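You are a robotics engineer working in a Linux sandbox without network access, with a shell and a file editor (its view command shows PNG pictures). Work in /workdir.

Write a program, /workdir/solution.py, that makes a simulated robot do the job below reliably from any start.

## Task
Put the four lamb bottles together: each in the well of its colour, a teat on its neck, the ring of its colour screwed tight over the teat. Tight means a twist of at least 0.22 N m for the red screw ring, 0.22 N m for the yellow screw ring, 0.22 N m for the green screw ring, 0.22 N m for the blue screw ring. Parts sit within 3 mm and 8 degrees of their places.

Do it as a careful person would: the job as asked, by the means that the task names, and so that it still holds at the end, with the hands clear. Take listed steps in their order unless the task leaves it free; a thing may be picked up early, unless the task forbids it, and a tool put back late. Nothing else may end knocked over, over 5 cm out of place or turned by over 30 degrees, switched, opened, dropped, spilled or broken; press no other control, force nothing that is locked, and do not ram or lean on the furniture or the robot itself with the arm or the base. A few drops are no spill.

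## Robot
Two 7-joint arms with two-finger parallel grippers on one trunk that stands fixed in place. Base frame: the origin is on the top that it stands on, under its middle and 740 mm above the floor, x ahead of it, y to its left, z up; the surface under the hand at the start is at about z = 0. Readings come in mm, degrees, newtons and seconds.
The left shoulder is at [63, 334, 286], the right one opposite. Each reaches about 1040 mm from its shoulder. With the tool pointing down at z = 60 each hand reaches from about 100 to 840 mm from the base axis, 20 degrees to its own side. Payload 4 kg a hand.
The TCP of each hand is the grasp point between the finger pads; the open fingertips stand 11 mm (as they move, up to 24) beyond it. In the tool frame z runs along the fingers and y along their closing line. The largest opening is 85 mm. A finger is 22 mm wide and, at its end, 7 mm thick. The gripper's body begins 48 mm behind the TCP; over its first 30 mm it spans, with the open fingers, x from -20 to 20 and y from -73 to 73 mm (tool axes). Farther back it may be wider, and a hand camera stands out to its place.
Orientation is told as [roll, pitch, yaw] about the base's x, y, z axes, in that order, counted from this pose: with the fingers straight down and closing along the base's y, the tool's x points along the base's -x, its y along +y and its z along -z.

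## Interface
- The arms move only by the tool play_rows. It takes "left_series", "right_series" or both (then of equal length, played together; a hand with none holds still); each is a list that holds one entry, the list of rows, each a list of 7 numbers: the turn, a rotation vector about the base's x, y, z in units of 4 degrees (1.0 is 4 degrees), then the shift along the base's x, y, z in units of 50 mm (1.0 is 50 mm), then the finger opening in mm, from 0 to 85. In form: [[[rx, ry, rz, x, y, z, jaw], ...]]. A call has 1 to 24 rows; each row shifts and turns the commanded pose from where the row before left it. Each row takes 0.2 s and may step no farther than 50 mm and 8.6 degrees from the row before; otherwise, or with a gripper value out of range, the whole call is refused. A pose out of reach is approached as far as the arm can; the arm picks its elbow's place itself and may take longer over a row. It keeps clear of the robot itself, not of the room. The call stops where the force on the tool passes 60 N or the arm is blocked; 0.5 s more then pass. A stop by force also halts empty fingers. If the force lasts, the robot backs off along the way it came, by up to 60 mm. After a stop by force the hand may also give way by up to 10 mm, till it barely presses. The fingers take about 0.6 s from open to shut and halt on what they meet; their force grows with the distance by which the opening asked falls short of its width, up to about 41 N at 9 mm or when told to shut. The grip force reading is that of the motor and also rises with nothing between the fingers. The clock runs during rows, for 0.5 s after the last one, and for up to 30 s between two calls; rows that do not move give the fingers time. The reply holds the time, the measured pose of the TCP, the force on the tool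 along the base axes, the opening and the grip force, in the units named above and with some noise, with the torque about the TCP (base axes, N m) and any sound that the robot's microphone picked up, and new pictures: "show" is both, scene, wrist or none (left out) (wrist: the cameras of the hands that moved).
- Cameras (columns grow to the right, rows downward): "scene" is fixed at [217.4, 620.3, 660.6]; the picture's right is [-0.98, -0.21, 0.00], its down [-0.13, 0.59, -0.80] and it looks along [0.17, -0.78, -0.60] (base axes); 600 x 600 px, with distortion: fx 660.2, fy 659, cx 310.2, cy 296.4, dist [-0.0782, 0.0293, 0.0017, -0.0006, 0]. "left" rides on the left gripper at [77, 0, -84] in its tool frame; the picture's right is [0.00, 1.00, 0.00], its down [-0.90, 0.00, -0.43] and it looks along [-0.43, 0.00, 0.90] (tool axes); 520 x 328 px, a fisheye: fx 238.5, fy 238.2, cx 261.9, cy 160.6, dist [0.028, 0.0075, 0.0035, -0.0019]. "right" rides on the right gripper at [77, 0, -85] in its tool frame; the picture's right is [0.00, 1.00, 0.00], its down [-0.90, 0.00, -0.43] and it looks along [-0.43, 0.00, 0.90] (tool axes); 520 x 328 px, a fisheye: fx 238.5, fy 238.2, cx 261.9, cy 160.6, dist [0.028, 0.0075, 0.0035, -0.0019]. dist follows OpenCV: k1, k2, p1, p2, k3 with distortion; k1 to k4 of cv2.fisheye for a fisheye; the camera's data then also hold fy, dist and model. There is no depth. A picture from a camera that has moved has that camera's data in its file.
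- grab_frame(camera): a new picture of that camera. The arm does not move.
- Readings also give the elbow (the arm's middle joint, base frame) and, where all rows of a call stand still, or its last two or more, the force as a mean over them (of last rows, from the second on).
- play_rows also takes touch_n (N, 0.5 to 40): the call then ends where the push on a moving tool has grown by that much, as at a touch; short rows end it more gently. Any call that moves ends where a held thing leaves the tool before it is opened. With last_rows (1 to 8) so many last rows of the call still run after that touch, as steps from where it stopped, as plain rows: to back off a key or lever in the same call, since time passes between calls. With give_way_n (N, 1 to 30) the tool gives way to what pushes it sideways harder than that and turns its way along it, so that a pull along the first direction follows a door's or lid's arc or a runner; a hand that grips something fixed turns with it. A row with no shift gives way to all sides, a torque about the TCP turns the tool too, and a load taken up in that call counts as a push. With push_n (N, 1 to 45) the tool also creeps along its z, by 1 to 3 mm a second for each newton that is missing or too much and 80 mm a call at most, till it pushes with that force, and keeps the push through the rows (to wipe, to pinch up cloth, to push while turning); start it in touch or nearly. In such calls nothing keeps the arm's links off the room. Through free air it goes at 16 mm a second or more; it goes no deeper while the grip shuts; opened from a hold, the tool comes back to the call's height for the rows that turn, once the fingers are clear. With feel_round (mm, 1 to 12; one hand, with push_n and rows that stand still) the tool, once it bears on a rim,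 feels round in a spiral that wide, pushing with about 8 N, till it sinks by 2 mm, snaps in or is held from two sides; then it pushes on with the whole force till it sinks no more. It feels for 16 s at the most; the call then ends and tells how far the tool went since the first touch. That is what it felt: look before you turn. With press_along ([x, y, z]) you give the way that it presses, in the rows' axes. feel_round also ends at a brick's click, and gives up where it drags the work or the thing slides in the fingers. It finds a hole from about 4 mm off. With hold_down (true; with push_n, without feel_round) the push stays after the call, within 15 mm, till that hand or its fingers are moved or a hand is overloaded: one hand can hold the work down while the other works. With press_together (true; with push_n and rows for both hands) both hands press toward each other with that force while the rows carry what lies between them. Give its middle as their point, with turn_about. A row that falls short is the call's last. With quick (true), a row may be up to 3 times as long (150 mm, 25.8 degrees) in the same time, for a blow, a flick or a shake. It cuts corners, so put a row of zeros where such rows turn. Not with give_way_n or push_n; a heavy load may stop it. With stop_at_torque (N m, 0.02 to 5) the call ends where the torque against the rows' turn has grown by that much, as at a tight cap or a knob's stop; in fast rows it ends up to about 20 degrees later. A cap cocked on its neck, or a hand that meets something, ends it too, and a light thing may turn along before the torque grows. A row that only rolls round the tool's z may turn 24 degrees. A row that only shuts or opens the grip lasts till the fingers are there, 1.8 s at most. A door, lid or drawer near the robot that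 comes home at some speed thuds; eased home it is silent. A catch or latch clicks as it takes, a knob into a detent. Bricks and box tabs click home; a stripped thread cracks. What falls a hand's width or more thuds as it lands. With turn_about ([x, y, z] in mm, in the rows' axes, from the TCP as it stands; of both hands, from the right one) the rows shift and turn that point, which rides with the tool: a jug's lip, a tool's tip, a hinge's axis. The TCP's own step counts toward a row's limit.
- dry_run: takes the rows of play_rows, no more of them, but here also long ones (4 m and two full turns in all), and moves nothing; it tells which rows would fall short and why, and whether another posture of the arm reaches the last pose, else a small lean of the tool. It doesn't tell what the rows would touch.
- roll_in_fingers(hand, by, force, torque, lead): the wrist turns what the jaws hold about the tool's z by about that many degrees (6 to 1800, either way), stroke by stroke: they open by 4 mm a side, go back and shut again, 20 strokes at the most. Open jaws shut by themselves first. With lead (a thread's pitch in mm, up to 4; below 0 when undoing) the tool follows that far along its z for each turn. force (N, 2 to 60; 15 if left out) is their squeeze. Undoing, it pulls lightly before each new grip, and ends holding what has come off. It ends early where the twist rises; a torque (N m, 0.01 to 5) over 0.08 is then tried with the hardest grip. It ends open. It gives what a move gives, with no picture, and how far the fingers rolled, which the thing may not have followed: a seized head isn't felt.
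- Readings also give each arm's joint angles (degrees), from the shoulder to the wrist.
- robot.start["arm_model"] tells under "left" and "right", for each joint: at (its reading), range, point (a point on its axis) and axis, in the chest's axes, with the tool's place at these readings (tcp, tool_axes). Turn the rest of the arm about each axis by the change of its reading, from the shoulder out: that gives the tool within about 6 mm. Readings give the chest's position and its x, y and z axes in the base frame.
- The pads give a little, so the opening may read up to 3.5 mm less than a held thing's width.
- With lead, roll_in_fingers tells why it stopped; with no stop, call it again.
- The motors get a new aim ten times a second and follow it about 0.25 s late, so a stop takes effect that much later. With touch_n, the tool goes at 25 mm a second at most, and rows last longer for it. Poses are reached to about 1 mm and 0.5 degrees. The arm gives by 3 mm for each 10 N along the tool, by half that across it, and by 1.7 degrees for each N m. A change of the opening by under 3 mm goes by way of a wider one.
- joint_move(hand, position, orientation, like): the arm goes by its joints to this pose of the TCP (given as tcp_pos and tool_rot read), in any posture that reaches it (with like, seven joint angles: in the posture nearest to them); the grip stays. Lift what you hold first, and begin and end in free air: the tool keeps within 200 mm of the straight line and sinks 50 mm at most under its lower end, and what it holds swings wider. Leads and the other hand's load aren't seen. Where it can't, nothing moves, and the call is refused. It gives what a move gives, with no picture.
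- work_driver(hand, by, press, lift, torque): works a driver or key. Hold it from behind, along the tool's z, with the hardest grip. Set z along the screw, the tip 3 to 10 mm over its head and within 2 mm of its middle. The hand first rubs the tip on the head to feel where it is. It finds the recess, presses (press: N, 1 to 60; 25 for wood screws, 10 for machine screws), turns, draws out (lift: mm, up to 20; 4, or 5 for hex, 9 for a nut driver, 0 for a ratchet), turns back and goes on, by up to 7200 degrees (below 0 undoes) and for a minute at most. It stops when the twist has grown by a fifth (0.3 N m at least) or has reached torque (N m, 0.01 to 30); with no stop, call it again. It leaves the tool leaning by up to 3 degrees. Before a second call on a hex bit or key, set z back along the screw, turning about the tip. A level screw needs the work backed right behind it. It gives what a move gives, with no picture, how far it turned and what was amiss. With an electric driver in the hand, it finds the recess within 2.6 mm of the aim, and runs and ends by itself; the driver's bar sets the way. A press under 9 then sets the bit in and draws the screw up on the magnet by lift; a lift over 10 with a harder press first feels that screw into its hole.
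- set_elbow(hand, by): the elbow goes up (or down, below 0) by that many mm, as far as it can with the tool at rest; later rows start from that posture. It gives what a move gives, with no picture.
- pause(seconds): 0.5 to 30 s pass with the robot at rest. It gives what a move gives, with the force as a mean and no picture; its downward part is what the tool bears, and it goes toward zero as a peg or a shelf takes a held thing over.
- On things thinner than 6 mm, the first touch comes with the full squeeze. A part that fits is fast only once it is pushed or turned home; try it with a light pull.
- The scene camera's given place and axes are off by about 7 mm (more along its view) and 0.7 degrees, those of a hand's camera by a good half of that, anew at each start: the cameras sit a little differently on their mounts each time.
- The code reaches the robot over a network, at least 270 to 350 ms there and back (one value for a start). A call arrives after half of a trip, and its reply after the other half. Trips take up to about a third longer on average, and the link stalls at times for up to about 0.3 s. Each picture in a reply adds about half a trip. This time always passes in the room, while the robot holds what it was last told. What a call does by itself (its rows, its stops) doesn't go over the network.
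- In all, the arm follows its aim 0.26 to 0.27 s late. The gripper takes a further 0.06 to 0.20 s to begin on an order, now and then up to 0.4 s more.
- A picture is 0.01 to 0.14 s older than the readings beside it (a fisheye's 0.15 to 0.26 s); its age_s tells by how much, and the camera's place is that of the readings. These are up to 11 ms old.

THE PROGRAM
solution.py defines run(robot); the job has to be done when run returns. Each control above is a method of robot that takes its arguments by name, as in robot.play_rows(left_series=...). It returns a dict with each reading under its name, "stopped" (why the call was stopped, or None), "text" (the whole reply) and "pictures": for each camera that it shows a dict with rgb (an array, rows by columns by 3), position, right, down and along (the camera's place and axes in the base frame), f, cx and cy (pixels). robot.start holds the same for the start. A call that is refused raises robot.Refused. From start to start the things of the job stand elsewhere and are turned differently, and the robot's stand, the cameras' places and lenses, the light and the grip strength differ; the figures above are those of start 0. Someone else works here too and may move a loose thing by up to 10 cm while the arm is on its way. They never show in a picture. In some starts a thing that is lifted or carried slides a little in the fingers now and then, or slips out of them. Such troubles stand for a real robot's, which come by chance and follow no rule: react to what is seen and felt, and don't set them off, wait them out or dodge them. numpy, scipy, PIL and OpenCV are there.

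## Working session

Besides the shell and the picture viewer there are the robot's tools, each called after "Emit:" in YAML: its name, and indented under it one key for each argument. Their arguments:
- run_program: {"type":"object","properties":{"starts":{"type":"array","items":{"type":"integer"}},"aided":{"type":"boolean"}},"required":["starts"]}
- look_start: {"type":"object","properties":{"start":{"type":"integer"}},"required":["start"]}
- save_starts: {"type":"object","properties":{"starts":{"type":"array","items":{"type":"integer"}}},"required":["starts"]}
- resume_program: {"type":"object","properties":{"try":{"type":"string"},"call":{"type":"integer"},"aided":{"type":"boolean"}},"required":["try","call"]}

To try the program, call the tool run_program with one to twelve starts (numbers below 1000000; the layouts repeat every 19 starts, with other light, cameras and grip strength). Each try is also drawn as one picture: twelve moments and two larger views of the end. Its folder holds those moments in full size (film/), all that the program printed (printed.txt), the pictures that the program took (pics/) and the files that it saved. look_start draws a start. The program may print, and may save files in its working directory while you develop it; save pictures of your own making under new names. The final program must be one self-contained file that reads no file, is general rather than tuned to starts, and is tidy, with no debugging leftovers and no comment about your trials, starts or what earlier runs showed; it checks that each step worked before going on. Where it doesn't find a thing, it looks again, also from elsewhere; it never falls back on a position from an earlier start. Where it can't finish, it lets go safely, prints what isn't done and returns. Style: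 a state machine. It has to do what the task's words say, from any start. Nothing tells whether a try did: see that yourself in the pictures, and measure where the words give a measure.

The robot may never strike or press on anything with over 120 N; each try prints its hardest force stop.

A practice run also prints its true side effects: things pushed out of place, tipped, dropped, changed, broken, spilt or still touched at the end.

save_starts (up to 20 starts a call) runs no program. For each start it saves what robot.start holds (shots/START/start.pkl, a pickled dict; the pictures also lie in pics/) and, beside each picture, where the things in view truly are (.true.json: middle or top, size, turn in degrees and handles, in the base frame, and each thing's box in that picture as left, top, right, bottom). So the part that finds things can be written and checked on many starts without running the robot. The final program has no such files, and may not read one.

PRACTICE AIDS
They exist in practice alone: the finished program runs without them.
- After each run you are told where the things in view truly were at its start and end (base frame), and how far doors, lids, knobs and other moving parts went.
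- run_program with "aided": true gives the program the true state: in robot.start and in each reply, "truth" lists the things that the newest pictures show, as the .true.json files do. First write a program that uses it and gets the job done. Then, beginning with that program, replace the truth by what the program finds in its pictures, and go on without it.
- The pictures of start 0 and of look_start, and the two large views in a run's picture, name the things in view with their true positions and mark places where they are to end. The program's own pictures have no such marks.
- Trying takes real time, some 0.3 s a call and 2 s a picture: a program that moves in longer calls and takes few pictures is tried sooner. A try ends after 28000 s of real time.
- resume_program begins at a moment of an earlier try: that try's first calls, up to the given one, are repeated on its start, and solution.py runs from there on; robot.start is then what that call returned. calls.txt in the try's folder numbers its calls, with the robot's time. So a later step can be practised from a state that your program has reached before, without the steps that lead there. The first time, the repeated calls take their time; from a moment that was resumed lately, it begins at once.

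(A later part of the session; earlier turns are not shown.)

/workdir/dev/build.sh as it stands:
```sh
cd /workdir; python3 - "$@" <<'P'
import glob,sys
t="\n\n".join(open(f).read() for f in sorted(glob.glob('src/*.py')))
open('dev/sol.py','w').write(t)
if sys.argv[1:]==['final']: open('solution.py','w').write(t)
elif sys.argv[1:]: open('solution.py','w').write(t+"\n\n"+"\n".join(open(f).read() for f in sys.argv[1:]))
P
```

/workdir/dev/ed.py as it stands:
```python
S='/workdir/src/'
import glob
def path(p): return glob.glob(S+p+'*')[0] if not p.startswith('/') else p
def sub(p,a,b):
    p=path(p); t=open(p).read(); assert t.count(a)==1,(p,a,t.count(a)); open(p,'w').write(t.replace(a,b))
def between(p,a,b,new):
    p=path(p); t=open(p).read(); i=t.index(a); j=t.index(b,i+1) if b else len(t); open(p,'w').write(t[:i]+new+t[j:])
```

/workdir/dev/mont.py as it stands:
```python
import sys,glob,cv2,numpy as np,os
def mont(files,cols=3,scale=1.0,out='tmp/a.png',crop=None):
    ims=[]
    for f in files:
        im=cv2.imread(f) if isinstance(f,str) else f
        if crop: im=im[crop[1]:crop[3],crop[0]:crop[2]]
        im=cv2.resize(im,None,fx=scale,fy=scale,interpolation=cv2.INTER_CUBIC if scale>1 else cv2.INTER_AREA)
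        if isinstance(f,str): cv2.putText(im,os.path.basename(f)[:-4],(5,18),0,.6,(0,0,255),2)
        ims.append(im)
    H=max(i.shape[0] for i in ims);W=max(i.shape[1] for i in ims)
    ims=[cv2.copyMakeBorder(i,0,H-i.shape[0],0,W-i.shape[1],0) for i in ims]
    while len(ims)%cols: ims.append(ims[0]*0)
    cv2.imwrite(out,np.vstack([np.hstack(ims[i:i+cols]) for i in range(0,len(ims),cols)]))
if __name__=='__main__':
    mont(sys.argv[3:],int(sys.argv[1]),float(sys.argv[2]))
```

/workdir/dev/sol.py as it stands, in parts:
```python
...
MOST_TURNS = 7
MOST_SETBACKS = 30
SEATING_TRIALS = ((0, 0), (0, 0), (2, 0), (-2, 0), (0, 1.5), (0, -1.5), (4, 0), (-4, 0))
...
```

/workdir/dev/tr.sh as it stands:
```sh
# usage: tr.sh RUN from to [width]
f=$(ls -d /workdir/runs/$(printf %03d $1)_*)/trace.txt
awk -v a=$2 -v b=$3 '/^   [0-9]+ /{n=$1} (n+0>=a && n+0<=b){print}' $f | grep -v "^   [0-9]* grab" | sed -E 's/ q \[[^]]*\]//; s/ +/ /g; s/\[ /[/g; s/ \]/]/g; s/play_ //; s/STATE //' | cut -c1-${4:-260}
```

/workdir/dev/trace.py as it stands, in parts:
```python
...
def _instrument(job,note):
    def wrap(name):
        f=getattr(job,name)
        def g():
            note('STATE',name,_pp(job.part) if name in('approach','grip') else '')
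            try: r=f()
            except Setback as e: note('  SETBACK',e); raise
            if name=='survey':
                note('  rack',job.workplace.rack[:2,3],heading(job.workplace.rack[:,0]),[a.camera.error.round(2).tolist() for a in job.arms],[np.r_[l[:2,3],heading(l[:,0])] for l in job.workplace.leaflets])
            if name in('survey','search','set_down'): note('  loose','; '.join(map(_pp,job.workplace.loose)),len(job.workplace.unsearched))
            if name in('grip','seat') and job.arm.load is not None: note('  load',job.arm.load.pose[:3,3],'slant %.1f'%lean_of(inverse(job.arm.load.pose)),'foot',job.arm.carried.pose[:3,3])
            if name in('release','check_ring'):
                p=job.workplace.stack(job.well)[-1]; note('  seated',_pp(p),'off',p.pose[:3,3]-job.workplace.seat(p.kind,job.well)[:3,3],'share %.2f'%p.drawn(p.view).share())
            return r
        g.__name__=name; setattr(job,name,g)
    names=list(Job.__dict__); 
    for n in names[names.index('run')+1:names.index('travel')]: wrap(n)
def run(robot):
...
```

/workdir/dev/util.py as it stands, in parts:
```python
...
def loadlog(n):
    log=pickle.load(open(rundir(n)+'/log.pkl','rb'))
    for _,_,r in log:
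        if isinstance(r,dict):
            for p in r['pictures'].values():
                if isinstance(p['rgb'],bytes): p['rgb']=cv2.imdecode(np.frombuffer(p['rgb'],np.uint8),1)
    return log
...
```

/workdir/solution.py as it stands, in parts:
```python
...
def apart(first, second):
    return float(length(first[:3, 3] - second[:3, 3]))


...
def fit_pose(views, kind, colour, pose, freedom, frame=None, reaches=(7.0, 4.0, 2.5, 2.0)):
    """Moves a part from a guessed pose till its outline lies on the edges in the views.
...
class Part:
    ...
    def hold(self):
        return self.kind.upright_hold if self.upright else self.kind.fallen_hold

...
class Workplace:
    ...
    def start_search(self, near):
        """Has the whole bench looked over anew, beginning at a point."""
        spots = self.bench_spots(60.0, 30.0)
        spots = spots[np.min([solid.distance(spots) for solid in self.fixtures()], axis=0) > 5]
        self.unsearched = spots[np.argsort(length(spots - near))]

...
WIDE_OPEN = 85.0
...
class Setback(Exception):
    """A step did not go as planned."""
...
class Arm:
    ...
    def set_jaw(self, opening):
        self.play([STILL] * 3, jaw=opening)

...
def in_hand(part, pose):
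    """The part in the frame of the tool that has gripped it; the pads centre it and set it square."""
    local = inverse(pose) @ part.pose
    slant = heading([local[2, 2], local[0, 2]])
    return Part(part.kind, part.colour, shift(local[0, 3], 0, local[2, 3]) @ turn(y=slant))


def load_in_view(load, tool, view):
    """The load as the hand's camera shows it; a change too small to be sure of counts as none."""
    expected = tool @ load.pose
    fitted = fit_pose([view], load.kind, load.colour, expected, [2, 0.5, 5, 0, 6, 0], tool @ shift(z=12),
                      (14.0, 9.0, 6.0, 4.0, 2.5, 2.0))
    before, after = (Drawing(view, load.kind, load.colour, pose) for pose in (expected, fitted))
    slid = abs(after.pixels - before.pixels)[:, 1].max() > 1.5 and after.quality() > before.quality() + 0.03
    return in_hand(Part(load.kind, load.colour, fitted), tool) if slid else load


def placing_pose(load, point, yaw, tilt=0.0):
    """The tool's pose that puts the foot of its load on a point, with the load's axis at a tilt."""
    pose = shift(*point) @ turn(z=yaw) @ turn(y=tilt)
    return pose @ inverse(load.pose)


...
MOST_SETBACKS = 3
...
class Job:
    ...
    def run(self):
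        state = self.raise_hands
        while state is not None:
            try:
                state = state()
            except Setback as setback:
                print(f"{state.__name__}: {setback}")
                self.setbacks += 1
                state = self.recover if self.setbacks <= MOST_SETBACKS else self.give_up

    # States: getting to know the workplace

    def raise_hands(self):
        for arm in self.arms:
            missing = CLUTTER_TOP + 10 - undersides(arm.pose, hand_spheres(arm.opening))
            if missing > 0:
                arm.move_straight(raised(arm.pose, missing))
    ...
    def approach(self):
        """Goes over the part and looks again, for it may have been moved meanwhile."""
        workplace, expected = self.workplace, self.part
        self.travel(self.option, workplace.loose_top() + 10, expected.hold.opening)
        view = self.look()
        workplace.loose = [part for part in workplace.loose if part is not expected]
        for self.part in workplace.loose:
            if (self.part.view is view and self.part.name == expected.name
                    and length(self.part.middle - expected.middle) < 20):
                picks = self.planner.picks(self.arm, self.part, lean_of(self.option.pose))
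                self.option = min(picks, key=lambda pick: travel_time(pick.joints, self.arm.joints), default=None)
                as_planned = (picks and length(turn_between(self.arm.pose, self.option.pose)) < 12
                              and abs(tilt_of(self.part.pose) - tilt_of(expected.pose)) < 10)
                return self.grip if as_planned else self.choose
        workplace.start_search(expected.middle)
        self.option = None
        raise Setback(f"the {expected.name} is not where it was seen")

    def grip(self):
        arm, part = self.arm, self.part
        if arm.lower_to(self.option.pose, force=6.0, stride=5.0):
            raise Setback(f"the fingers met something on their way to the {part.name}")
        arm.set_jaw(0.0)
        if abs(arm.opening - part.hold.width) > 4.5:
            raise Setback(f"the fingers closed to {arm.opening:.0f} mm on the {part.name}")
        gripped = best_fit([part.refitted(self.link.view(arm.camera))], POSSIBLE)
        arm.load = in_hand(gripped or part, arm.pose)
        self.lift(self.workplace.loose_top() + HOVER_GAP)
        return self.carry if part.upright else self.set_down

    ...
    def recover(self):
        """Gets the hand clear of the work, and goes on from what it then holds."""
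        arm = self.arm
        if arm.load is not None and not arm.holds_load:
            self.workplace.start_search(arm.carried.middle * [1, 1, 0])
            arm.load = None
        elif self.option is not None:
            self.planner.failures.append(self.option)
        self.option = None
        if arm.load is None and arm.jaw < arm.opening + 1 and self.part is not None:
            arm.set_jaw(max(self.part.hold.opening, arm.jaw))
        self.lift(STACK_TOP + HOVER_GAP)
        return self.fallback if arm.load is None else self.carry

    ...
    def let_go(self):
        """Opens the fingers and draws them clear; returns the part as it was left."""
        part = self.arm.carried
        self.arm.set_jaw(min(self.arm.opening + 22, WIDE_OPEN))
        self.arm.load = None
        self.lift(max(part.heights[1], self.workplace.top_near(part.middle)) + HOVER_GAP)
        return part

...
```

```bash
cd /workdir; cat > dev/t12.py <<'P'
from util import *
log=loadlog(8)
last=None
for i,(n,k,r) in enumerate(log):
    if isinstance(r,dict) and 'left_tcp_pos' in r: last=r
    if i>=85 and isinstance(r,dict) and r.get('truth') and r['pictures']:
        tr=r['truth']
        if i==88: print(json.dumps(tr)[:1500])
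        th=tr if isinstance(tr,list) else tr.get('things',tr)
        print(i,last['left_tcp_pos'],last['left_tool_rot'],[(t['centre'],t.get('size')) for t in th if 'teat' in t['name']])
P
python3 dev/t12.py
```

```text
85 [409.3, -140.6, 56.2] [-0.2, -0.2, 104.9] [([410.0, -141.0, 27.0], [30.0, 30.0, 54.0]), ([291.0, -332.0, 27.0], [30.0, 30.0, 54.0]), ([107.0, -37.0, 27.0], [30.0, 30.0, 54.0]), ([126.0, -426.0, 27.0], [30.0, 30.0, 54.0])]
[{"name": "red bottle", "centre": [264.0, 28.0, 74.0], "size": [52.0, 52.0, 128.0], "yaw": -90.0, "tilt": 0, "foot_top_z": [10.0, 138.0]}, {"name": "rubber teat", "centre": [266.0, -149.0, 229.0], "size": [30.0, 30.0, 54.0], "yaw": 150.0, "tilt": 1, "foot_top_z": [202.0, 257.0]}, {"name": "yellow bottle", "centre": [265.0, -61.0, 74.0], "size": [52.0, 52.0, 128.0], "yaw": 180.0, "tilt": 0, "foot_top_z": [10.0, 138.0]}, {"name": "rubber teat", "centre": [291.0, -332.0, 27.0], "size": [30.0, 30.0, 54.0], "yaw": -73.0, "tilt": 0, "foot_top_z": [0.0, 54.0]}, {"name": "green bottle", "centre": [265.0, -150.0, 74.0], "size": [52.0, 52.0, 128.0], "yaw": 90.0, "tilt": 0, "foot_top_z": [10.0, 138.0]}, {"name": "rubber teat", "centre": [107.0, -37.0, 27.0], "size": [30.0, 30.0, 54.0], "yaw": -158.0, "tilt": 0, "foot_top_z": [0.0, 54.0]}, {"name": "blue bottle", "centre": [266.0, -236.0, 74.0], "size": [52.0, 52.0, 128.0], "yaw": 90.0, "tilt": 0, "foot_top_z": [10.0, 138.0]}, {"name": "rubber teat", "centre": [126.0, -426.0, 27.0], "size": [30.0, 30.0, 54.0], "yaw": -76.0, "tilt": 0, "foot_top_z": [0.0, 54.0]}, {"name": "red screw ring", "centre": [255.0, -506.0, 9.0], "size": [41.0, 41.0, 17.0], "yaw": 80.0, "tilt": 0, "foot_top_z": [0.0, 17.0]}, {"name": "yellow screw ring", "centre": [355.0, -45.0, 9.0], "size": [41.0, 41.0, 17.0], "yaw": -99.0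, "tilt": 0, "foot_top_z": [0.0, 17.0]}, {"name": "green screw ring", "centre": [381.0, -362.0, 9.0], "size": [41.0, 41.0, 17.0], "yaw": -159.
88 [265.3, -148.3, 258.4] [-0.2, -0.2, 104.8] [([266.0, -149.0, 229.0], [30.0, 30.0, 54.0]), ([291.0, -332.0, 27.0], [30.0, 30.0, 54.0]), ([107.0, -37.0, 27.0], [30.0, 30.0, 54.0]), ([126.0, -426.0, 27.0], [30.0, 30.0, 54.0])]
93 [265.5, -148.4, 223.3] [0.2, -0.4, 104.8] [([266.0, -149.0, 159.0], [30.0, 30.0, 54.0]), ([291.0, -332.0, 27.0], [30.0, 30.0, 54.0]), ([107.0, -37.0, 27.0], [30.0, 30.0, 54.0]), ([126.0, -426.0, 27.0], [30.0, 30.0, 54.0])]
97 [409.4, -140.7, 91.0] [0.0, -0.3, 120.0] [([266.0, -149.0, 159.0], [30.0, 30.0, 54.0]), ([291.0, -332.0, 27.0], [30.0, 30.0, 54.0]), ([107.0, -37.0, 27.0], [30.0, 30.0, 54.0]), ([126.0, -426.0, 27.0], [30.0, 30.0, 54.0])]
102 [294.7, -330.4, 91.0] [0.2, 0.0, 75.1] [([266.0, -149.0, 159.0], [30.0, 30.0, 54.0]), ([245.0, -383.0, 27.0], [30.0, 30.0, 54.0]), ([107.0, -37.0, 27.0], [30.0, 30.0, 54.0]), ([126.0, -426.0, 27.0], [30.0, 30.0, 54.0])]
106 [246.4, -379.5, 92.4] [0.3, 12.0, 60.2] [([266.0, -149.0, 159.0], [30.0, 30.0, 54.0]), ([245.0, -383.0, 27.0], [30.0, 30.0, 54.0]), ([107.0, -37.0, 27.0], [30.0, 30.0, 54.0]), ([126.0, -426.0, 27.0], [30.0, 30.0, 54.0])]
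109 [246.2, -378.8, 57.6] [-0.2, 12.0, 59.7] [([266.0, -149.0, 159.0], [30.0, 30.0, 54.0]), ([245.0, -382.0, 27.0], [30.0, 30.0, 54.0]), ([107.0, -37.0, 27.0], [30.0, 30.0, 54.0]), ([126.0, -426.0, 27.0], [30.0, 30.0, 54.0])]
112 [268.9, -233.8, 259.8] [0.2, 12.2, 45.0] [([266.0, -149.0, 159.0], [30.0, 30.0, 54.0]), ([266.0, -236.0, 229.0], [30.0, 30.0, 54.0]), ([107.0, -37.0, 27.0], [30.0, 30.0, 54.0]), ([126.0, -426.0, 27.0], [30.0, 30.0, 54.0])]
117 [267.9, -233.1, 225.3] [-0.2, 13.3, 45.0] [([266.0, -149.0, 159.0], [30.0, 30.0, 54.0]), ([265.0, -237.0, 159.0], [30.0, 30.0, 54.0]), ([107.0, -37.0, 27.0], [30.0, 30.0, 54.0]), ([126.0, -426.0, 27.0], [30.0, 30.0, 54.0])]
121 [246.4, -378.7, 91.7] [0.1, 11.8, 59.9] [([266.0, -149.0, 159.0], [30.0, 30.0, 54.0]), ([265.0, -237.0, 159.0], [30.0, 30.0, 54.0]), ([107.0, -37.0, 27.0], [30.0, 30.0, 54.0]), ([126.0, -426.0, 27.0], [30.0, 30.0, 54.0])]
127 [110.1, -38.8, 92.1] [-0.1, -11.9, 135.1] [([266.0, -149.0, 159.0], [30.0, 30.0, 54.0]), ([265.0, -237.0, 159.0], [30.0, 30.0, 54.0]), ([107.0, -37.0, 27.0], [30.0, 30.0, 54.0]), ([126.0, -426.0, 27.0], [30.0, 30.0, 54.0])]
130 [109.4, -40.6, 58.7] [-0.2, -11.9, 135.1] [([266.0, -149.0, 159.0], [30.0, 30.0, 54.0]), ([265.0, -237.0, 159.0], [30.0, 30.0, 54.0]), ([107.0, -38.0, 27.0], [30.0, 30.0, 54.0]), ([126.0, -426.0, 27.0], [30.0, 30.0, 54.0])]
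133 [268.8, 25.1, 262.1] [0.1, -11.8, 135.1] [([266.0, -149.0, 159.0], [30.0, 30.0, 54.0]), ([265.0, -237.0, 159.0], [30.0, 30.0, 54.0]), ([266.0, 27.0, 230.0], [30.0, 30.0, 54.0]), ([126.0, -426.0, 27.0], [30.0, 30.0, 54.0])]
138 [265.3, 27.9, 223.6] [-0.1, -4.2, 134.9] [([266.0, -149.0, 159.0], [30.0, 30.0, 54.0]), ([265.0, -237.0, 159.0], [30.0, 30.0, 54.0]), ([255.0, 157.0, 11.0], [30.0, 30.0, 54.0]), ([126.0, -426.0, 27.0], [30.0, 30.0, 54.0])]
```

```bash
cd /workdir; cat > dev/t12.py <<'P'
from util import *
log=loadlog(8)
print(log[135][2]['text'][:900]); print(log[135][1])
ims=[]
for i in (109,112,130,133,138):
    r=log[i][2]; print(i,[t for t in r['truth'] if 'teat' in t['name']][1:3])
    p=r['pictures']['left']; ims.append(cv2.resize(p['rgb'][100:328,160:360,::-1],None,fx=1.5,fy=1.5,interpolation=cv2.INTER_CUBIC))
cv2.imwrite('tmp/a.png',np.hstack(ims))
P
python3 dev/t12.py
```

```text
clock: 293.3
left_tcp_pos: [265.7, 27.4, 196.4]
left_tool_rot: [-0.1, -4.2, 134.9]
left_force: [0.6, -1.4, 0.4]
left_moment: [0.06, -0.02, 0.04]
left_opening: 12.2
left_gripper_force: 21.9
left_joint angles: [54.3, 18.2, -1.0, 106.8, -0.4, 59.2, -9.9]
left_elbow: [139.8, 224.8, 685.5]
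right_tcp_pos: [127.2, -581.1, 360.0]
right_tool_rot: [0.3, -0.1, 104.9]
right_force: [0.1, -0.3, -0.2]
right_moment: [-0.02, -0.04, -0.01]
right_opening: 74.0
right_gripper_force: 0.1
right_joint angles: [-71.4, -7.2, 3.0, 103.4, 0.6, 83.9, -0.7]
right_elbow: [35.8, -281.1, 702.8]
left joints allow a turn about the tool's z of: [260.0, -240.0]
chest position: [-0.2, -0.2, 285.9]
chest axes: [[1.0, 0.0, 0.0], [0.0, 1.0, 0.0], [0.0, 0.0, 1.0]]
stopped in row 9 (left hand): the force on the tool changed by as much as was asked; the commanded pose now lies on the row's line, as far along as the tool got
{'left_series': [[[-0.051348151383935815, -0.01602913846773005, 0.02683295883036238, 0.023985313785516382, 0.006108747759428894, 0.0, 0.0], [0.0, 0.0, 0.0, 0.0, 0.0, -0.029654257985391938, 0.0], [0.0, 0.0, 0.0, 0.0, 0.0, -0.029654257985391938, 0.0], [0.0, 0.0, 0.0, 0.0, 0.0, -0.029654257985391938, 0.0], [0.0, 0.0, 0.0, 0.0, 0.0, -0.029654257985391938, 0.0], [0.0, 0.0, 0.0, 0.0, 0.0, -0.029654257985391938, 0.0], [0.0, 0.0, 0.0, 0.0, 0.0, -0.029654257985391938, 0.0], [0.0, 0.0, 0.0, 0.0, 0.0, -0.029654257985391938, 0.0], [0.0, 0.0, 0.0, 0.0, 0.0, -0.029654257985391938, 0.0]]], 'touch_n': 4.0}
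109 [{'name': 'rubber teat', 'centre': [245.0, -382.0, 27.0], 'size': [30.0, 30.0, 54.0], 'yaw': -79.0, 'tilt': 1, 'foot_top_z': [0.0, 55.0]}, {'name': 'rubber teat', 'centre': [107.0, -37.0, 27.0], 'size': [30.0, 30.0, 54.0], 'yaw': -158.0, 'tilt': 0, 'foot_top_z': [0.0, 54.0]}]
112 [{'name': 'rubber teat', 'centre': [266.0, -236.0, 229.0], 'size': [30.0, 30.0, 54.0], 'yaw': -94.0, 'tilt': 1, 'foot_top_z': [202.0, 257.0]}, {'name': 'rubber teat', 'centre': [107.0, -37.0, 27.0], 'size': [30.0, 30.0, 54.0], 'yaw': -158.0, 'tilt': 0, 'foot_top_z': [0.0, 54.0]}]
130 [{'name': 'rubber teat', 'centre': [265.0, -237.0, 159.0], 'size': [30.0, 30.0, 54.0], 'yaw': -94.0, 'tilt': 0, 'foot_top_z': [132.0, 186.0]}, {'name': 'rubber teat', 'centre': [107.0, -38.0, 27.0], 'size': [30.0, 30.0, 54.0], 'yaw': -158.0, 'tilt': 1, 'foot_top_z': [0.0, 55.0]}]
133 [{'name': 'rubber teat', 'centre': [265.0, -237.0, 159.0], 'size': [30.0, 30.0, 54.0], 'yaw': -94.0, 'tilt': 0, 'foot_top_z': [132.0, 186.0]}, {'name': 'rubber teat', 'centre': [266.0, 27.0, 230.0], 'size': [30.0, 30.0, 54.0], 'yaw': -158.0, 'tilt': 1, 'foot_top_z': [203.0, 257.0]}]
138 [{'name': 'rubber teat', 'centre': [265.0, -237.0, 159.0], 'size': [30.0, 30.0, 54.0], 'yaw': -94.0, 'tilt': 0, 'foot_top_z': [132.0, 186.0]}, {'name': 'rubber teat', 'centre': [255.0, 157.0, 11.0], 'size': [30.0, 30.0, 54.0], 'yaw': 121.0, 'tilt': 102, 'foot_top_z': [-14.0, 36.0]}]
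```

View /workdir/tmp/a.png

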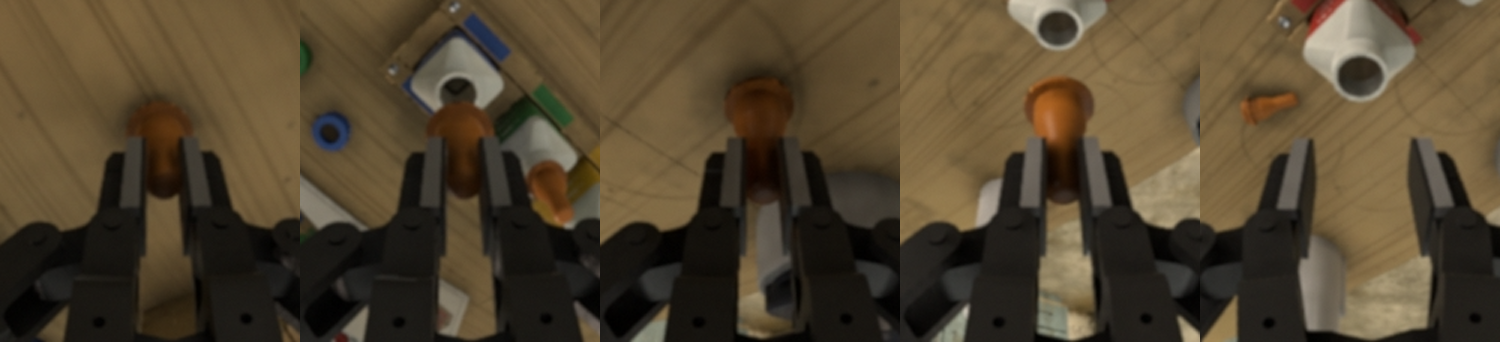

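```bash
cd /workdir; cat > dev/t12.py <<'P'
from util import *
log=loadlog(8)
for i in range(129,139):
    r=log[i][2]; print(i,log[i][0],[(t['centre'],t['tilt']) for t in r.get('truth',[]) if 'teat' in t['name']], len(r.get('truth',[])))
print([t['name'] for t in log[133][2]['truth']])
P
python3 dev/t12.py; sh dev/tr.sh 8 1 60 200
```

```text
129 play_rows [([266.0, -149.0, 159.0], 0), ([265.0, -237.0, 159.0], 0), ([107.0, -38.0, 27.0], 1), ([126.0, -426.0, 27.0], 0)] 12
130 grab_frame [([266.0, -149.0, 159.0], 0), ([265.0, -237.0, 159.0], 0), ([107.0, -38.0, 27.0], 1), ([126.0, -426.0, 27.0], 0)] 12
131 play_rows [([266.0, -149.0, 159.0], 0), ([265.0, -237.0, 159.0], 0), ([107.0, -37.0, 98.0], 1), ([126.0, -426.0, 27.0], 0)] 12
132 joint_move [([266.0, -149.0, 159.0], 0), ([265.0, -237.0, 159.0], 0), ([266.0, 28.0, 231.0], 1), ([126.0, -426.0, 27.0], 0)] 13
133 grab_frame [([266.0, -149.0, 159.0], 0), ([265.0, -237.0, 159.0], 0), ([266.0, 27.0, 230.0], 1), ([126.0, -426.0, 27.0], 0)] 13
134 play_rows [([266.0, -149.0, 159.0], 0), ([265.0, -237.0, 159.0], 0), ([265.0, 27.0, 173.0], 8), ([126.0, -426.0, 27.0], 0)] 14
135 play_rows [([266.0, -149.0, 159.0], 0), ([265.0, -237.0, 159.0], 0), ([266.0, 27.0, 165.0], 8), ([126.0, -426.0, 27.0], 0)] 14
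136 play_rows [([266.0, -149.0, 159.0], 0), ([265.0, -237.0, 159.0], 0), ([250.0, 159.0, 11.0], 102), ([126.0, -426.0, 27.0], 0)] 14
137 play_rows [([266.0, -149.0, 159.0], 0), ([265.0, -237.0, 159.0], 0), ([255.0, 157.0, 11.0], 102), ([126.0, -426.0, 27.0], 0)] 13
138 grab_frame [([266.0, -149.0, 159.0], 0), ([265.0, -237.0, 159.0], 0), ([255.0, 157.0, 11.0], 102), ([126.0, -426.0, 27.0], 0)] 13
['red bottle', 'rubber teat', 'yellow bottle', 'rubber teat', 'green bottle', 'rubber teat', 'blue bottle', 'rubber teat', 'red screw ring', 'yellow screw ring', 'green screw ring', 'blue screw ring', 'bottle leaflet']
 1 r t 1.1 rt 0.9 [440.2 -318.5 310.3] [0.1 -0.1 0.] [-0.5 -0.5 -0.7] Mz 0.0 o 85.2 0.1 
locate_rack 
 5 joint r t 5.5 rt 1.9 [349.5 -438.6 327.1] [-19.4 -5.6 -60.] [0.1 0.5 0.] Mz 0.02 o 85.2 0.0 
 6 joint r t 11.6 rt 2.7 [126.5 -581.3 359.9] [0. 0.1 104.8] [0.1 -0.1 -0.1] Mz 0.01 o 85.2 0.0 
 7 joint l t 14.9 rt 1.8 [269.6 -106.4 344.1] [0.2 0. 14.7] [-0.4 1.2 0.6] Mz 0.02 o 85.2 0.1 
calibrate 
 9 joint l t 21.7 rt 3.3 [245.8 26.1 186.7] [0.2 0. 119.9] [-0.2 -0.4 0.7] Mz -0.01 o 85.2 0.1 
 11 joint l t 29.0 rt 2.9 [239.2 -126.9 187.] [-0.1 0. -135.1] [0. -0.3 -0.4] Mz 0.01 o 85.2 0.1 
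calibrate 
 13 joint l t 32.3 rt 1.4 [402.1 111.3 297.8] [-0.2 -0.4 -127.7] [0. -0.2 -0.3] Mz 0.02 o 85.2 0.0 
 14 joint l t 37.9 rt 2.4 [127.2 581.1 359.6] [0. 0. -104.9] [-0.1 -0.4 0.1] Mz 0.02 o 85.2 0.0 
 15 joint r t 43.5 rt 3.3 [265.5 -206.7 344.1] [0.2 -0.1 -90.2] [0.6 0.2 -0.2] Mz -0.02 o 85.2 0.1 
 17 joint r t 49.1 rt 3.6 [297.5 5.1 186.5] [-0.1 0.1 15.1] [-0.2 0.7 -0.3] Mz 0.02 o 85.2 0.1 
 19 joint r t 61.2 rt 8.0 [232.9 -95.8 187.] [0. -0.1 165.] [-0.2 0.2 -0.1] Mz 0.03 o 85.2 0.0 
survey 
 rack [265.5 -104.3] -89.70562449357305 [[-2.69, -2.6, 1.2, -0.5, 0.16, 0.06], [-1.91, 4.47, 5.52, -0.29, 0.14, -0.11]] [array([482.1, -209.2, -87.7]), array([549.5, 684.2, -89.])]
 loose yellow ring [356.1 -44.7 -0.] tilt 0 q 0.58; rubber teat [292.7 -331.3 -0.] tilt 0 q 0.84; rubber teat [108. -37.3 -0.] tilt 0 q 0.90; rubber teat [129. -426. -0.] tilt 0 q 0.86; yellow bottle 
choose 
approach red bottle [137.8 73.5 0.] tilt 0 q 0.57
 21 r t 65.1 rt 2.1 [232.9 -95.8 187.] [0. -0.1 165.] [-0.3 0.4 0.8] Mz -0.01 o 76.1 0.0 
 22 joint r t 67.4 rt 1.5 [137.7 73.5 155.9] [0.1 0.1 168.8] [0.4 0.6 -1.] Mz 0.0 o 76.1 0.1 
grip red bottle [139. 72.5 0.] tilt 0 q 0.77
 24 r {'touch_n': 6.0} t 71.8 rt 2.7 [139. 72.2 89.2] [0.1 0. 169.3] [0.3 0.7 -0.2] Mz -0.03 o 76.1 0.1 
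 25 r t 73.6 rt 1.6 [138.9 72.1 89.6] [0.1 0. 169.3] [-0.2 0.3 0.3] Mz 0.0 o 52.2 21.8 
 27 r t 76.3 rt 3.1 [139.1 72.6 232.7] [0.1 0. 169.3] [0.5 -0.2 -0.1] Mz 0.0 o 52.2 21.9 
 load [-0.4 0. 89.6] slant -0.0 foot [138.7 72.5 143.1]
carry 
 28 joint r t 78.8 rt 2.7 [265.6 27.7 243.3] [0. 0.1 -179.9] [0.2 0.3 -0.3] Mz 0.02 o 52.2 21.4 
seat 
 30 r {'touch_n': 4.0} t 84.3 rt 6.2 [264.8 27.6 145.7] [0.1 0.1 -179.3] [-0.8 0.3 -0.5] Mz 0.02 o 52.2 21.4 
 31 r {'touch_n': 8.0} t 88.6 rt 5.2 [265. 28. 99.8] [-0.1 -0.2 -179.9] [-1.3 -0.1 0.6] Mz -0.03 o 52.2 21.6 {'stopped': "stopped in row 16 (right hand): the force on the tool changed by as much as wa
 load [-0.4 0. 89.6] slant -0.0 foot [264.3 28.2 10.2]
release 
 32 r t 90.2 rt 1.2 [265. 28.1 99.8] [0. -0.2 -179.9] [-0.6 -0.2 -0.7] Mz 0.0 o 74.0 0.0 
 33 r t 91.8 rt 2.0 [265.3 27.6 167.5] [-0.1 -0.1 -179.9] [-0.1 0. 0.8] Mz -0.01 o 74.0 0.1 
 seated red bottle [264.8 27.8 10.] tilt 0 q 0.60 off [-0.1 0.1 0.] share 0.85
choose 
approach yellow bottle [326. 211.3 0.] tilt 0 q 0.50
 35 r t 93.8 rt 1.6 [265. 27.5 166.8] [0. -0.2 -179.9] [-0.5 1.2 -0.5] Mz 0.02 o 76.2 0.1 
 36 joint r t 97.4 rt 3.7 [325.8 211.7 155.9] [-0.1 0. 133.6] [0.2 0.5 0.5] Mz 0.01 o 76.2 0.1 
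grip yellow bottle [326.8 209.7 0.] tilt 0 q 0.67
 38 r {'touch_n': 6.0} t 101.8 rt 3.0 [327.1 209.1 88.7] [0.4 0. 134.2] [0.2 0.5 0.1] Mz -0.01 o 76.2 0.0 
 39 r t 103.6 rt 2.2 [326.5 208.8 89.3] [0.1 0. 134.2] [0.6 0.7 0.3] Mz 0.05 o 52.1 22.0 
 41 r t 106.2 rt 3.8 [326.5 209.5 232.8] [0.1 0. 134.2] [-0.1 1.1 -0.3] Mz 0.04 o 52.1 21.5 
 load [-0.7 0. 89.3] slant -0.0 foot [325.9 209.9 143.5]
carry 
 42 joint r t 109.7 rt 5.9 [265.2 -61.2 243.8] [-0.3 -0.1 90.3] [-0.1 -0.2 0.1] Mz 0.0 o 52.1 21.0 
seat 
 44 r {'touch_n': 4.0} t 115.2 rt 8.4 [265.1 -61.1 144.9] [0.5 0.1 90.3] [0.3 0.4 -1.1] Mz 0.02 o 52.1 22.0 
 45 r {'touch_n': 8.0} t 119.2 rt 5.1 [264.6 -61.1 99.4] [-0.2 0. 90.3] [-0.4 0.1 0.7] Mz -0.03 o 52.1 21.9 {'stopped': "stopped in row 15 (right hand): the force on the tool changed by as much as was
 load [-0.7 0. 89.3] slant -0.0 foot [264.9 -60.4 10.1]
release 
 46 r t 121.0 rt 2.6 [264.6 -61.1 99.4] [-0.2 0. 90.3] [0. -1.1 -0.7] Mz 0.03 o 74.1 0.0 
 47 r t 122.6 rt 1.8 [264.4 -60.7 167.4] [-0.3 -0.1 90.3] [0.9 0.8 0.1] Mz 0.01 o 74.1 0.1 
 seated yellow bottle [264.3 -61. 10.] tilt 0 q 0.54 off [-1. -0.7 0.] share 0.79
choose 
approach blue bottle [439.1 59.3 -0.] tilt 0 q 0.66
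 49 r t 124.6 rt 1.3 [264.3 -60.6 166.9] [-0.2 0. 90.3] [-0.2 -0.6 0.] Mz 0.01 o 76.1 0.0 
 50 joint r t 128.0 rt 3.7 [439.3 59.5 156.4] [-0.1 -0.1 131.1] [-0.5 0.4 0.3] Mz -0.01 o 76.1 0.0 
grip blue bottle [438.5 57.3 -0.] tilt 0 q 0.82
 52 r {'touch_n': 6.0} t 132.5 rt 3.3 [438.6 57.2 89.1] [0.3 0. 131.] [0.2 -0.4 0.1] Mz -0.02 o 76.1 0.1 
 53 r t 134.3 rt 2.0 [438.6 57.2 89.2] [0.2 0. 131.1] [-0.2 0.9 0.5] Mz 0.02 o 52.1 21.9 
 55 r t 136.9 rt 3.9 [437.8 57.2 233.] [0.2 0. 131.1] [-0.3 0.7 -0.9] Mz -0.04 o 52.1 21.7 
 load [-0.5 0. 89.2] slant -0.0 foot [437.3 57.3 143.8]
carry 
 56 joint r t 140.3 rt 6.2 [266.1 -237.2 243.4] [0. 0.1 90.3] [-0.3 -0.4 -1.4] Mz -0.03 o 52.1 21.6 
seat 
 58 r {'touch_n': 4.0} t 145.8 rt 10.2 [264.3 -236.6 145.2] [0. 0.1 90.3] [-1. 0.4 -0.7] Mz 0.01 o 52.1 21.8 
 59 r {'touch_n': 8.0} t 149.8 rt 6.9 [265.4 -236.5 99.4] [-0.1 -0.2 89.8] [-0.4 0. 1.] Mz 0.0 o 52.1 21.9 {'stopped': "stopped in row 15 (right hand): the force on the tool changed by as much as was 
 load [-0.5 0. 89.2] slant -0.0 foot [265.6 -235.7 10.2]
release 
 60 r t 151.6 rt 2.3 [265.6 -236.4 99.4] [-0.1 -0.2 89.8] [-0.2 0.2 0.5] Mz 0.0 o 74.0 0.1 
```

```bash
cd /workdir; cat > /tmp/e.py <<'P'
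import sys; sys.path.insert(0,'dev')
from ed import *
sub('70','''        workplace.start_search(expected.middle)
        self.option = None
        raise Setback(f"the {expected.name} is not where it was seen")
''','''        workplace.start_search(expected.middle)
        self.note_setback(f"the {expected.name} is not where it was seen")
        return self.choose
''')
sub('70','''            try:
                state = state()
            except Setback as setback:
                print(f"{state.__name__}: {setback}")
                self.setbacks += 1
                state = self.recover if self.setbacks <= MOST_SETBACKS else self.give_up
''','''            try:
                state = state()
            except Setback as setback:
                self.note_setback(setback)
                state = self.recover
            if self.setbacks > MOST_SETBACKS and state not in (self.finish, None):
                state = self.give_up

    def note_setback(self, trouble):
        print(f"Setback: {trouble}.")
        self.setbacks += 1
''')
sub('70','''        arm.load = in_hand(gripped or part, arm.pose)
''','''        arm.load = in_hand(gripped or part, arm.pose)
        self.workplace.loose.remove(part)
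''')
sub('70','''        if arm.load is None and arm.jaw < arm.opening + 1 and self.part is not None:
            arm.set_jaw(max(self.part.hold.opening, arm.jaw))
''','''        if arm.load is None and self.part is not None and arm.jaw < self.part.hold.opening:
            arm.set_jaw(self.part.hold.opening)
''')
sub('70','''        self.arm.set_jaw(min(self.arm.opening + 22, WIDE_OPEN))
''','''        self.arm.set_jaw(np.clip(self.arm.opening + 16, part.kind.upright_hold.opening, WIDE_OPEN))
''')
between('60','def load_in_view','def placing_pose','''def load_in_view(load, tool, view):
    """The load as the hand's camera shows it; a change too small to be sure of counts as none."""
    expected = tool @ load.pose
    fitted = fit_pose([view], load.kind, load.colour, expected, [0, 0, 5, 0, 0, 0], None, (14.0, 9.0, 6.0, 4.0, 2.5, 2.0))
    return in_hand(Part(load.kind, load.colour, fitted), tool) if apart(expected, fitted) > 2.0 else load


''')
sub('/workdir/dev/trace.py',"names.index('run')+1","names.index('note_setback')+1")
P
python3 /tmp/e.py; sh dev/build.sh dev/trace.py; sed -i 's/^MOST_SETBACKS = 30/MOST_SETBACKS = 4/' solution.py
```

```text
(no output)
```

Emit:
run_program:
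  starts: [4,0]
  aided: true

```text
start 4: the program ran to its end; ended at 683 s after 278 calls; force stops 0; side effects: none; picture: runs/009_start4/film.png
truly, at the start (base frame, mm): red bottle middle [139.0, 73.0, 64.0], turned -101.0 degrees; rubber teat middle [410.0, -141.0, 27.0], turned 150.0 degrees; yellow bottle middle [327.0, 210.0, 64.0], turned -136.0 degrees; rubber teat middle [291.0, -332.0, 27.0], turned -73.0 degrees; green bottle middle [519.0, 217.0, 64.0], turned 94.0 degrees; rubber teat middle [107.0, -37.0, 27.0], turned -158.0 degrees; blue bottle middle [439.0, 58.0, 64.0], turned 131.0 degrees; rubber teat middle [126.0, -426.0, 27.0], turned -76.0 degrees; red screw ring middle [255.0, -506.0, 9.0], turned 80.0 degrees; yellow screw ring middle [355.0, -45.0, 9.0], turned -99.0 degrees; green screw ring middle [381.0, -362.0, 9.0], turned -159.0 degrees; blue screw ring middle [410.0, -279.0, 9.0], turned -156.0 degrees; bottle leaflet middle [579.0, -208.0, 133.0], turned -88.0 degrees; scrap tray middle [370.0, 410.0, 15.0], turned -90.0 degrees
truly, at the end (base frame, mm): red bottle middle [265.0, 27.0, 74.0], turned -93.0 degrees; rubber teat middle [266.0, -61.0, 159.0], turned 108.0 degrees; yellow bottle middle [265.0, -61.0, 74.0], turned 177.0 degrees; rubber teat middle [265.0, -237.0, 159.0], turned -93.0 degrees; green bottle middle [265.0, -149.0, 74.0], turned -3.0 degrees; rubber teat middle [265.0, 27.0, 159.0], turned -162.0 degrees; blue bottle middle [265.0, -237.0, 74.0], turned 87.0 degrees; rubber teat middle [265.0, -149.0, 159.0], turned -95.0 degrees; red screw ring middle [265.0, 27.0, 134.0], turned -99.0 degrees; yellow screw ring middle [265.0, -61.0, 134.0], turned -82.0 degrees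; green screw ring middle [265.0, -149.0, 134.0], turned -82.0 degrees; blue screw ring middle [265.0, -237.0, 134.0], turned -125.0 degrees; new cartridge middle [265.0, 525.0, 40.0], turned -90.0 degrees; clogged cartridge middle [400.0, 545.0, 40.0], turned -90.0 degrees
Setback: the rubber teat is not where it was seen.
Setback: the rubber teat is not where it was seen.
All four bottles are put together.
sim 682 s, real 1033 s, calls 279, setbacks 2

start 0: the program ran to its end; ended at 711 s after 274 calls; force stops 0; side effects: none; picture: runs/009_start0/film.png
truly, at the start (base frame, mm): red bottle middle [413.0, -45.0, 64.0], turned -77.0 degrees; rubber teat middle [413.0, -133.0, 27.0], turned 61.0 degrees; yellow bottle middle [133.0, 25.0, 64.0], turned -98.0 degrees; rubber teat middle [433.0, -385.0, 27.0], turned -82.0 degrees; green bottle middle [326.0, 213.0, 64.0], turned -129.0 degrees; rubber teat middle [244.0, -410.0, 27.0], turned 179.0 degrees; blue bottle middle [412.0, 54.0, 64.0], turned -79.0 degrees; rubber teat middle [142.0, -326.0, 27.0], turned 175.0 degrees; red screw ring middle [351.0, -307.0, 9.0], turned -141.0 degrees; yellow screw ring middle [365.0, -402.0, 9.0], turned 108.0 degrees; green screw ring middle [167.0, -404.0, 9.0], turned -136.0 degrees; blue screw ring middle [61.0, -128.0, 9.0], turned -151.0 degrees; bottle leaflet middle [602.0, -126.0, 133.0], turned -99.0 degrees
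truly, at the end (base frame, mm): red bottle middle [265.0, 77.0, 74.0], turned -93.0 degrees; rubber teat middle [264.0, -99.0, 159.0], turned 89.0 degrees; yellow bottle middle [265.0, -11.0, 74.0], turned -93.0 degrees; rubber teat middle [265.0, -187.0, 159.0], turned -10.0 degrees; green bottle middle [265.0, -99.0, 74.0], turned 177.0 degrees; rubber teat middle [265.0, -10.0, 159.0], turned 177.0 degrees; blue bottle middle [265.0, -187.0, 74.0], turned -92.0 degrees; rubber teat middle [264.0, 76.0, 159.0], turned 141.0 degrees; red screw ring middle [265.0, 77.0, 134.0], turned -124.0 degrees; yellow screw ring middle [265.0, -11.0, 134.0], turned -132.0 degrees; green screw ring middle [265.0, -99.0, 134.0], turned -180.0 degrees; blue screw ring middle [265.0, -187.0, 134.0], turned -135.0 degrees
All four bottles are put together.
sim 710 s, real 1074 s, calls 275, setbacks 0
```

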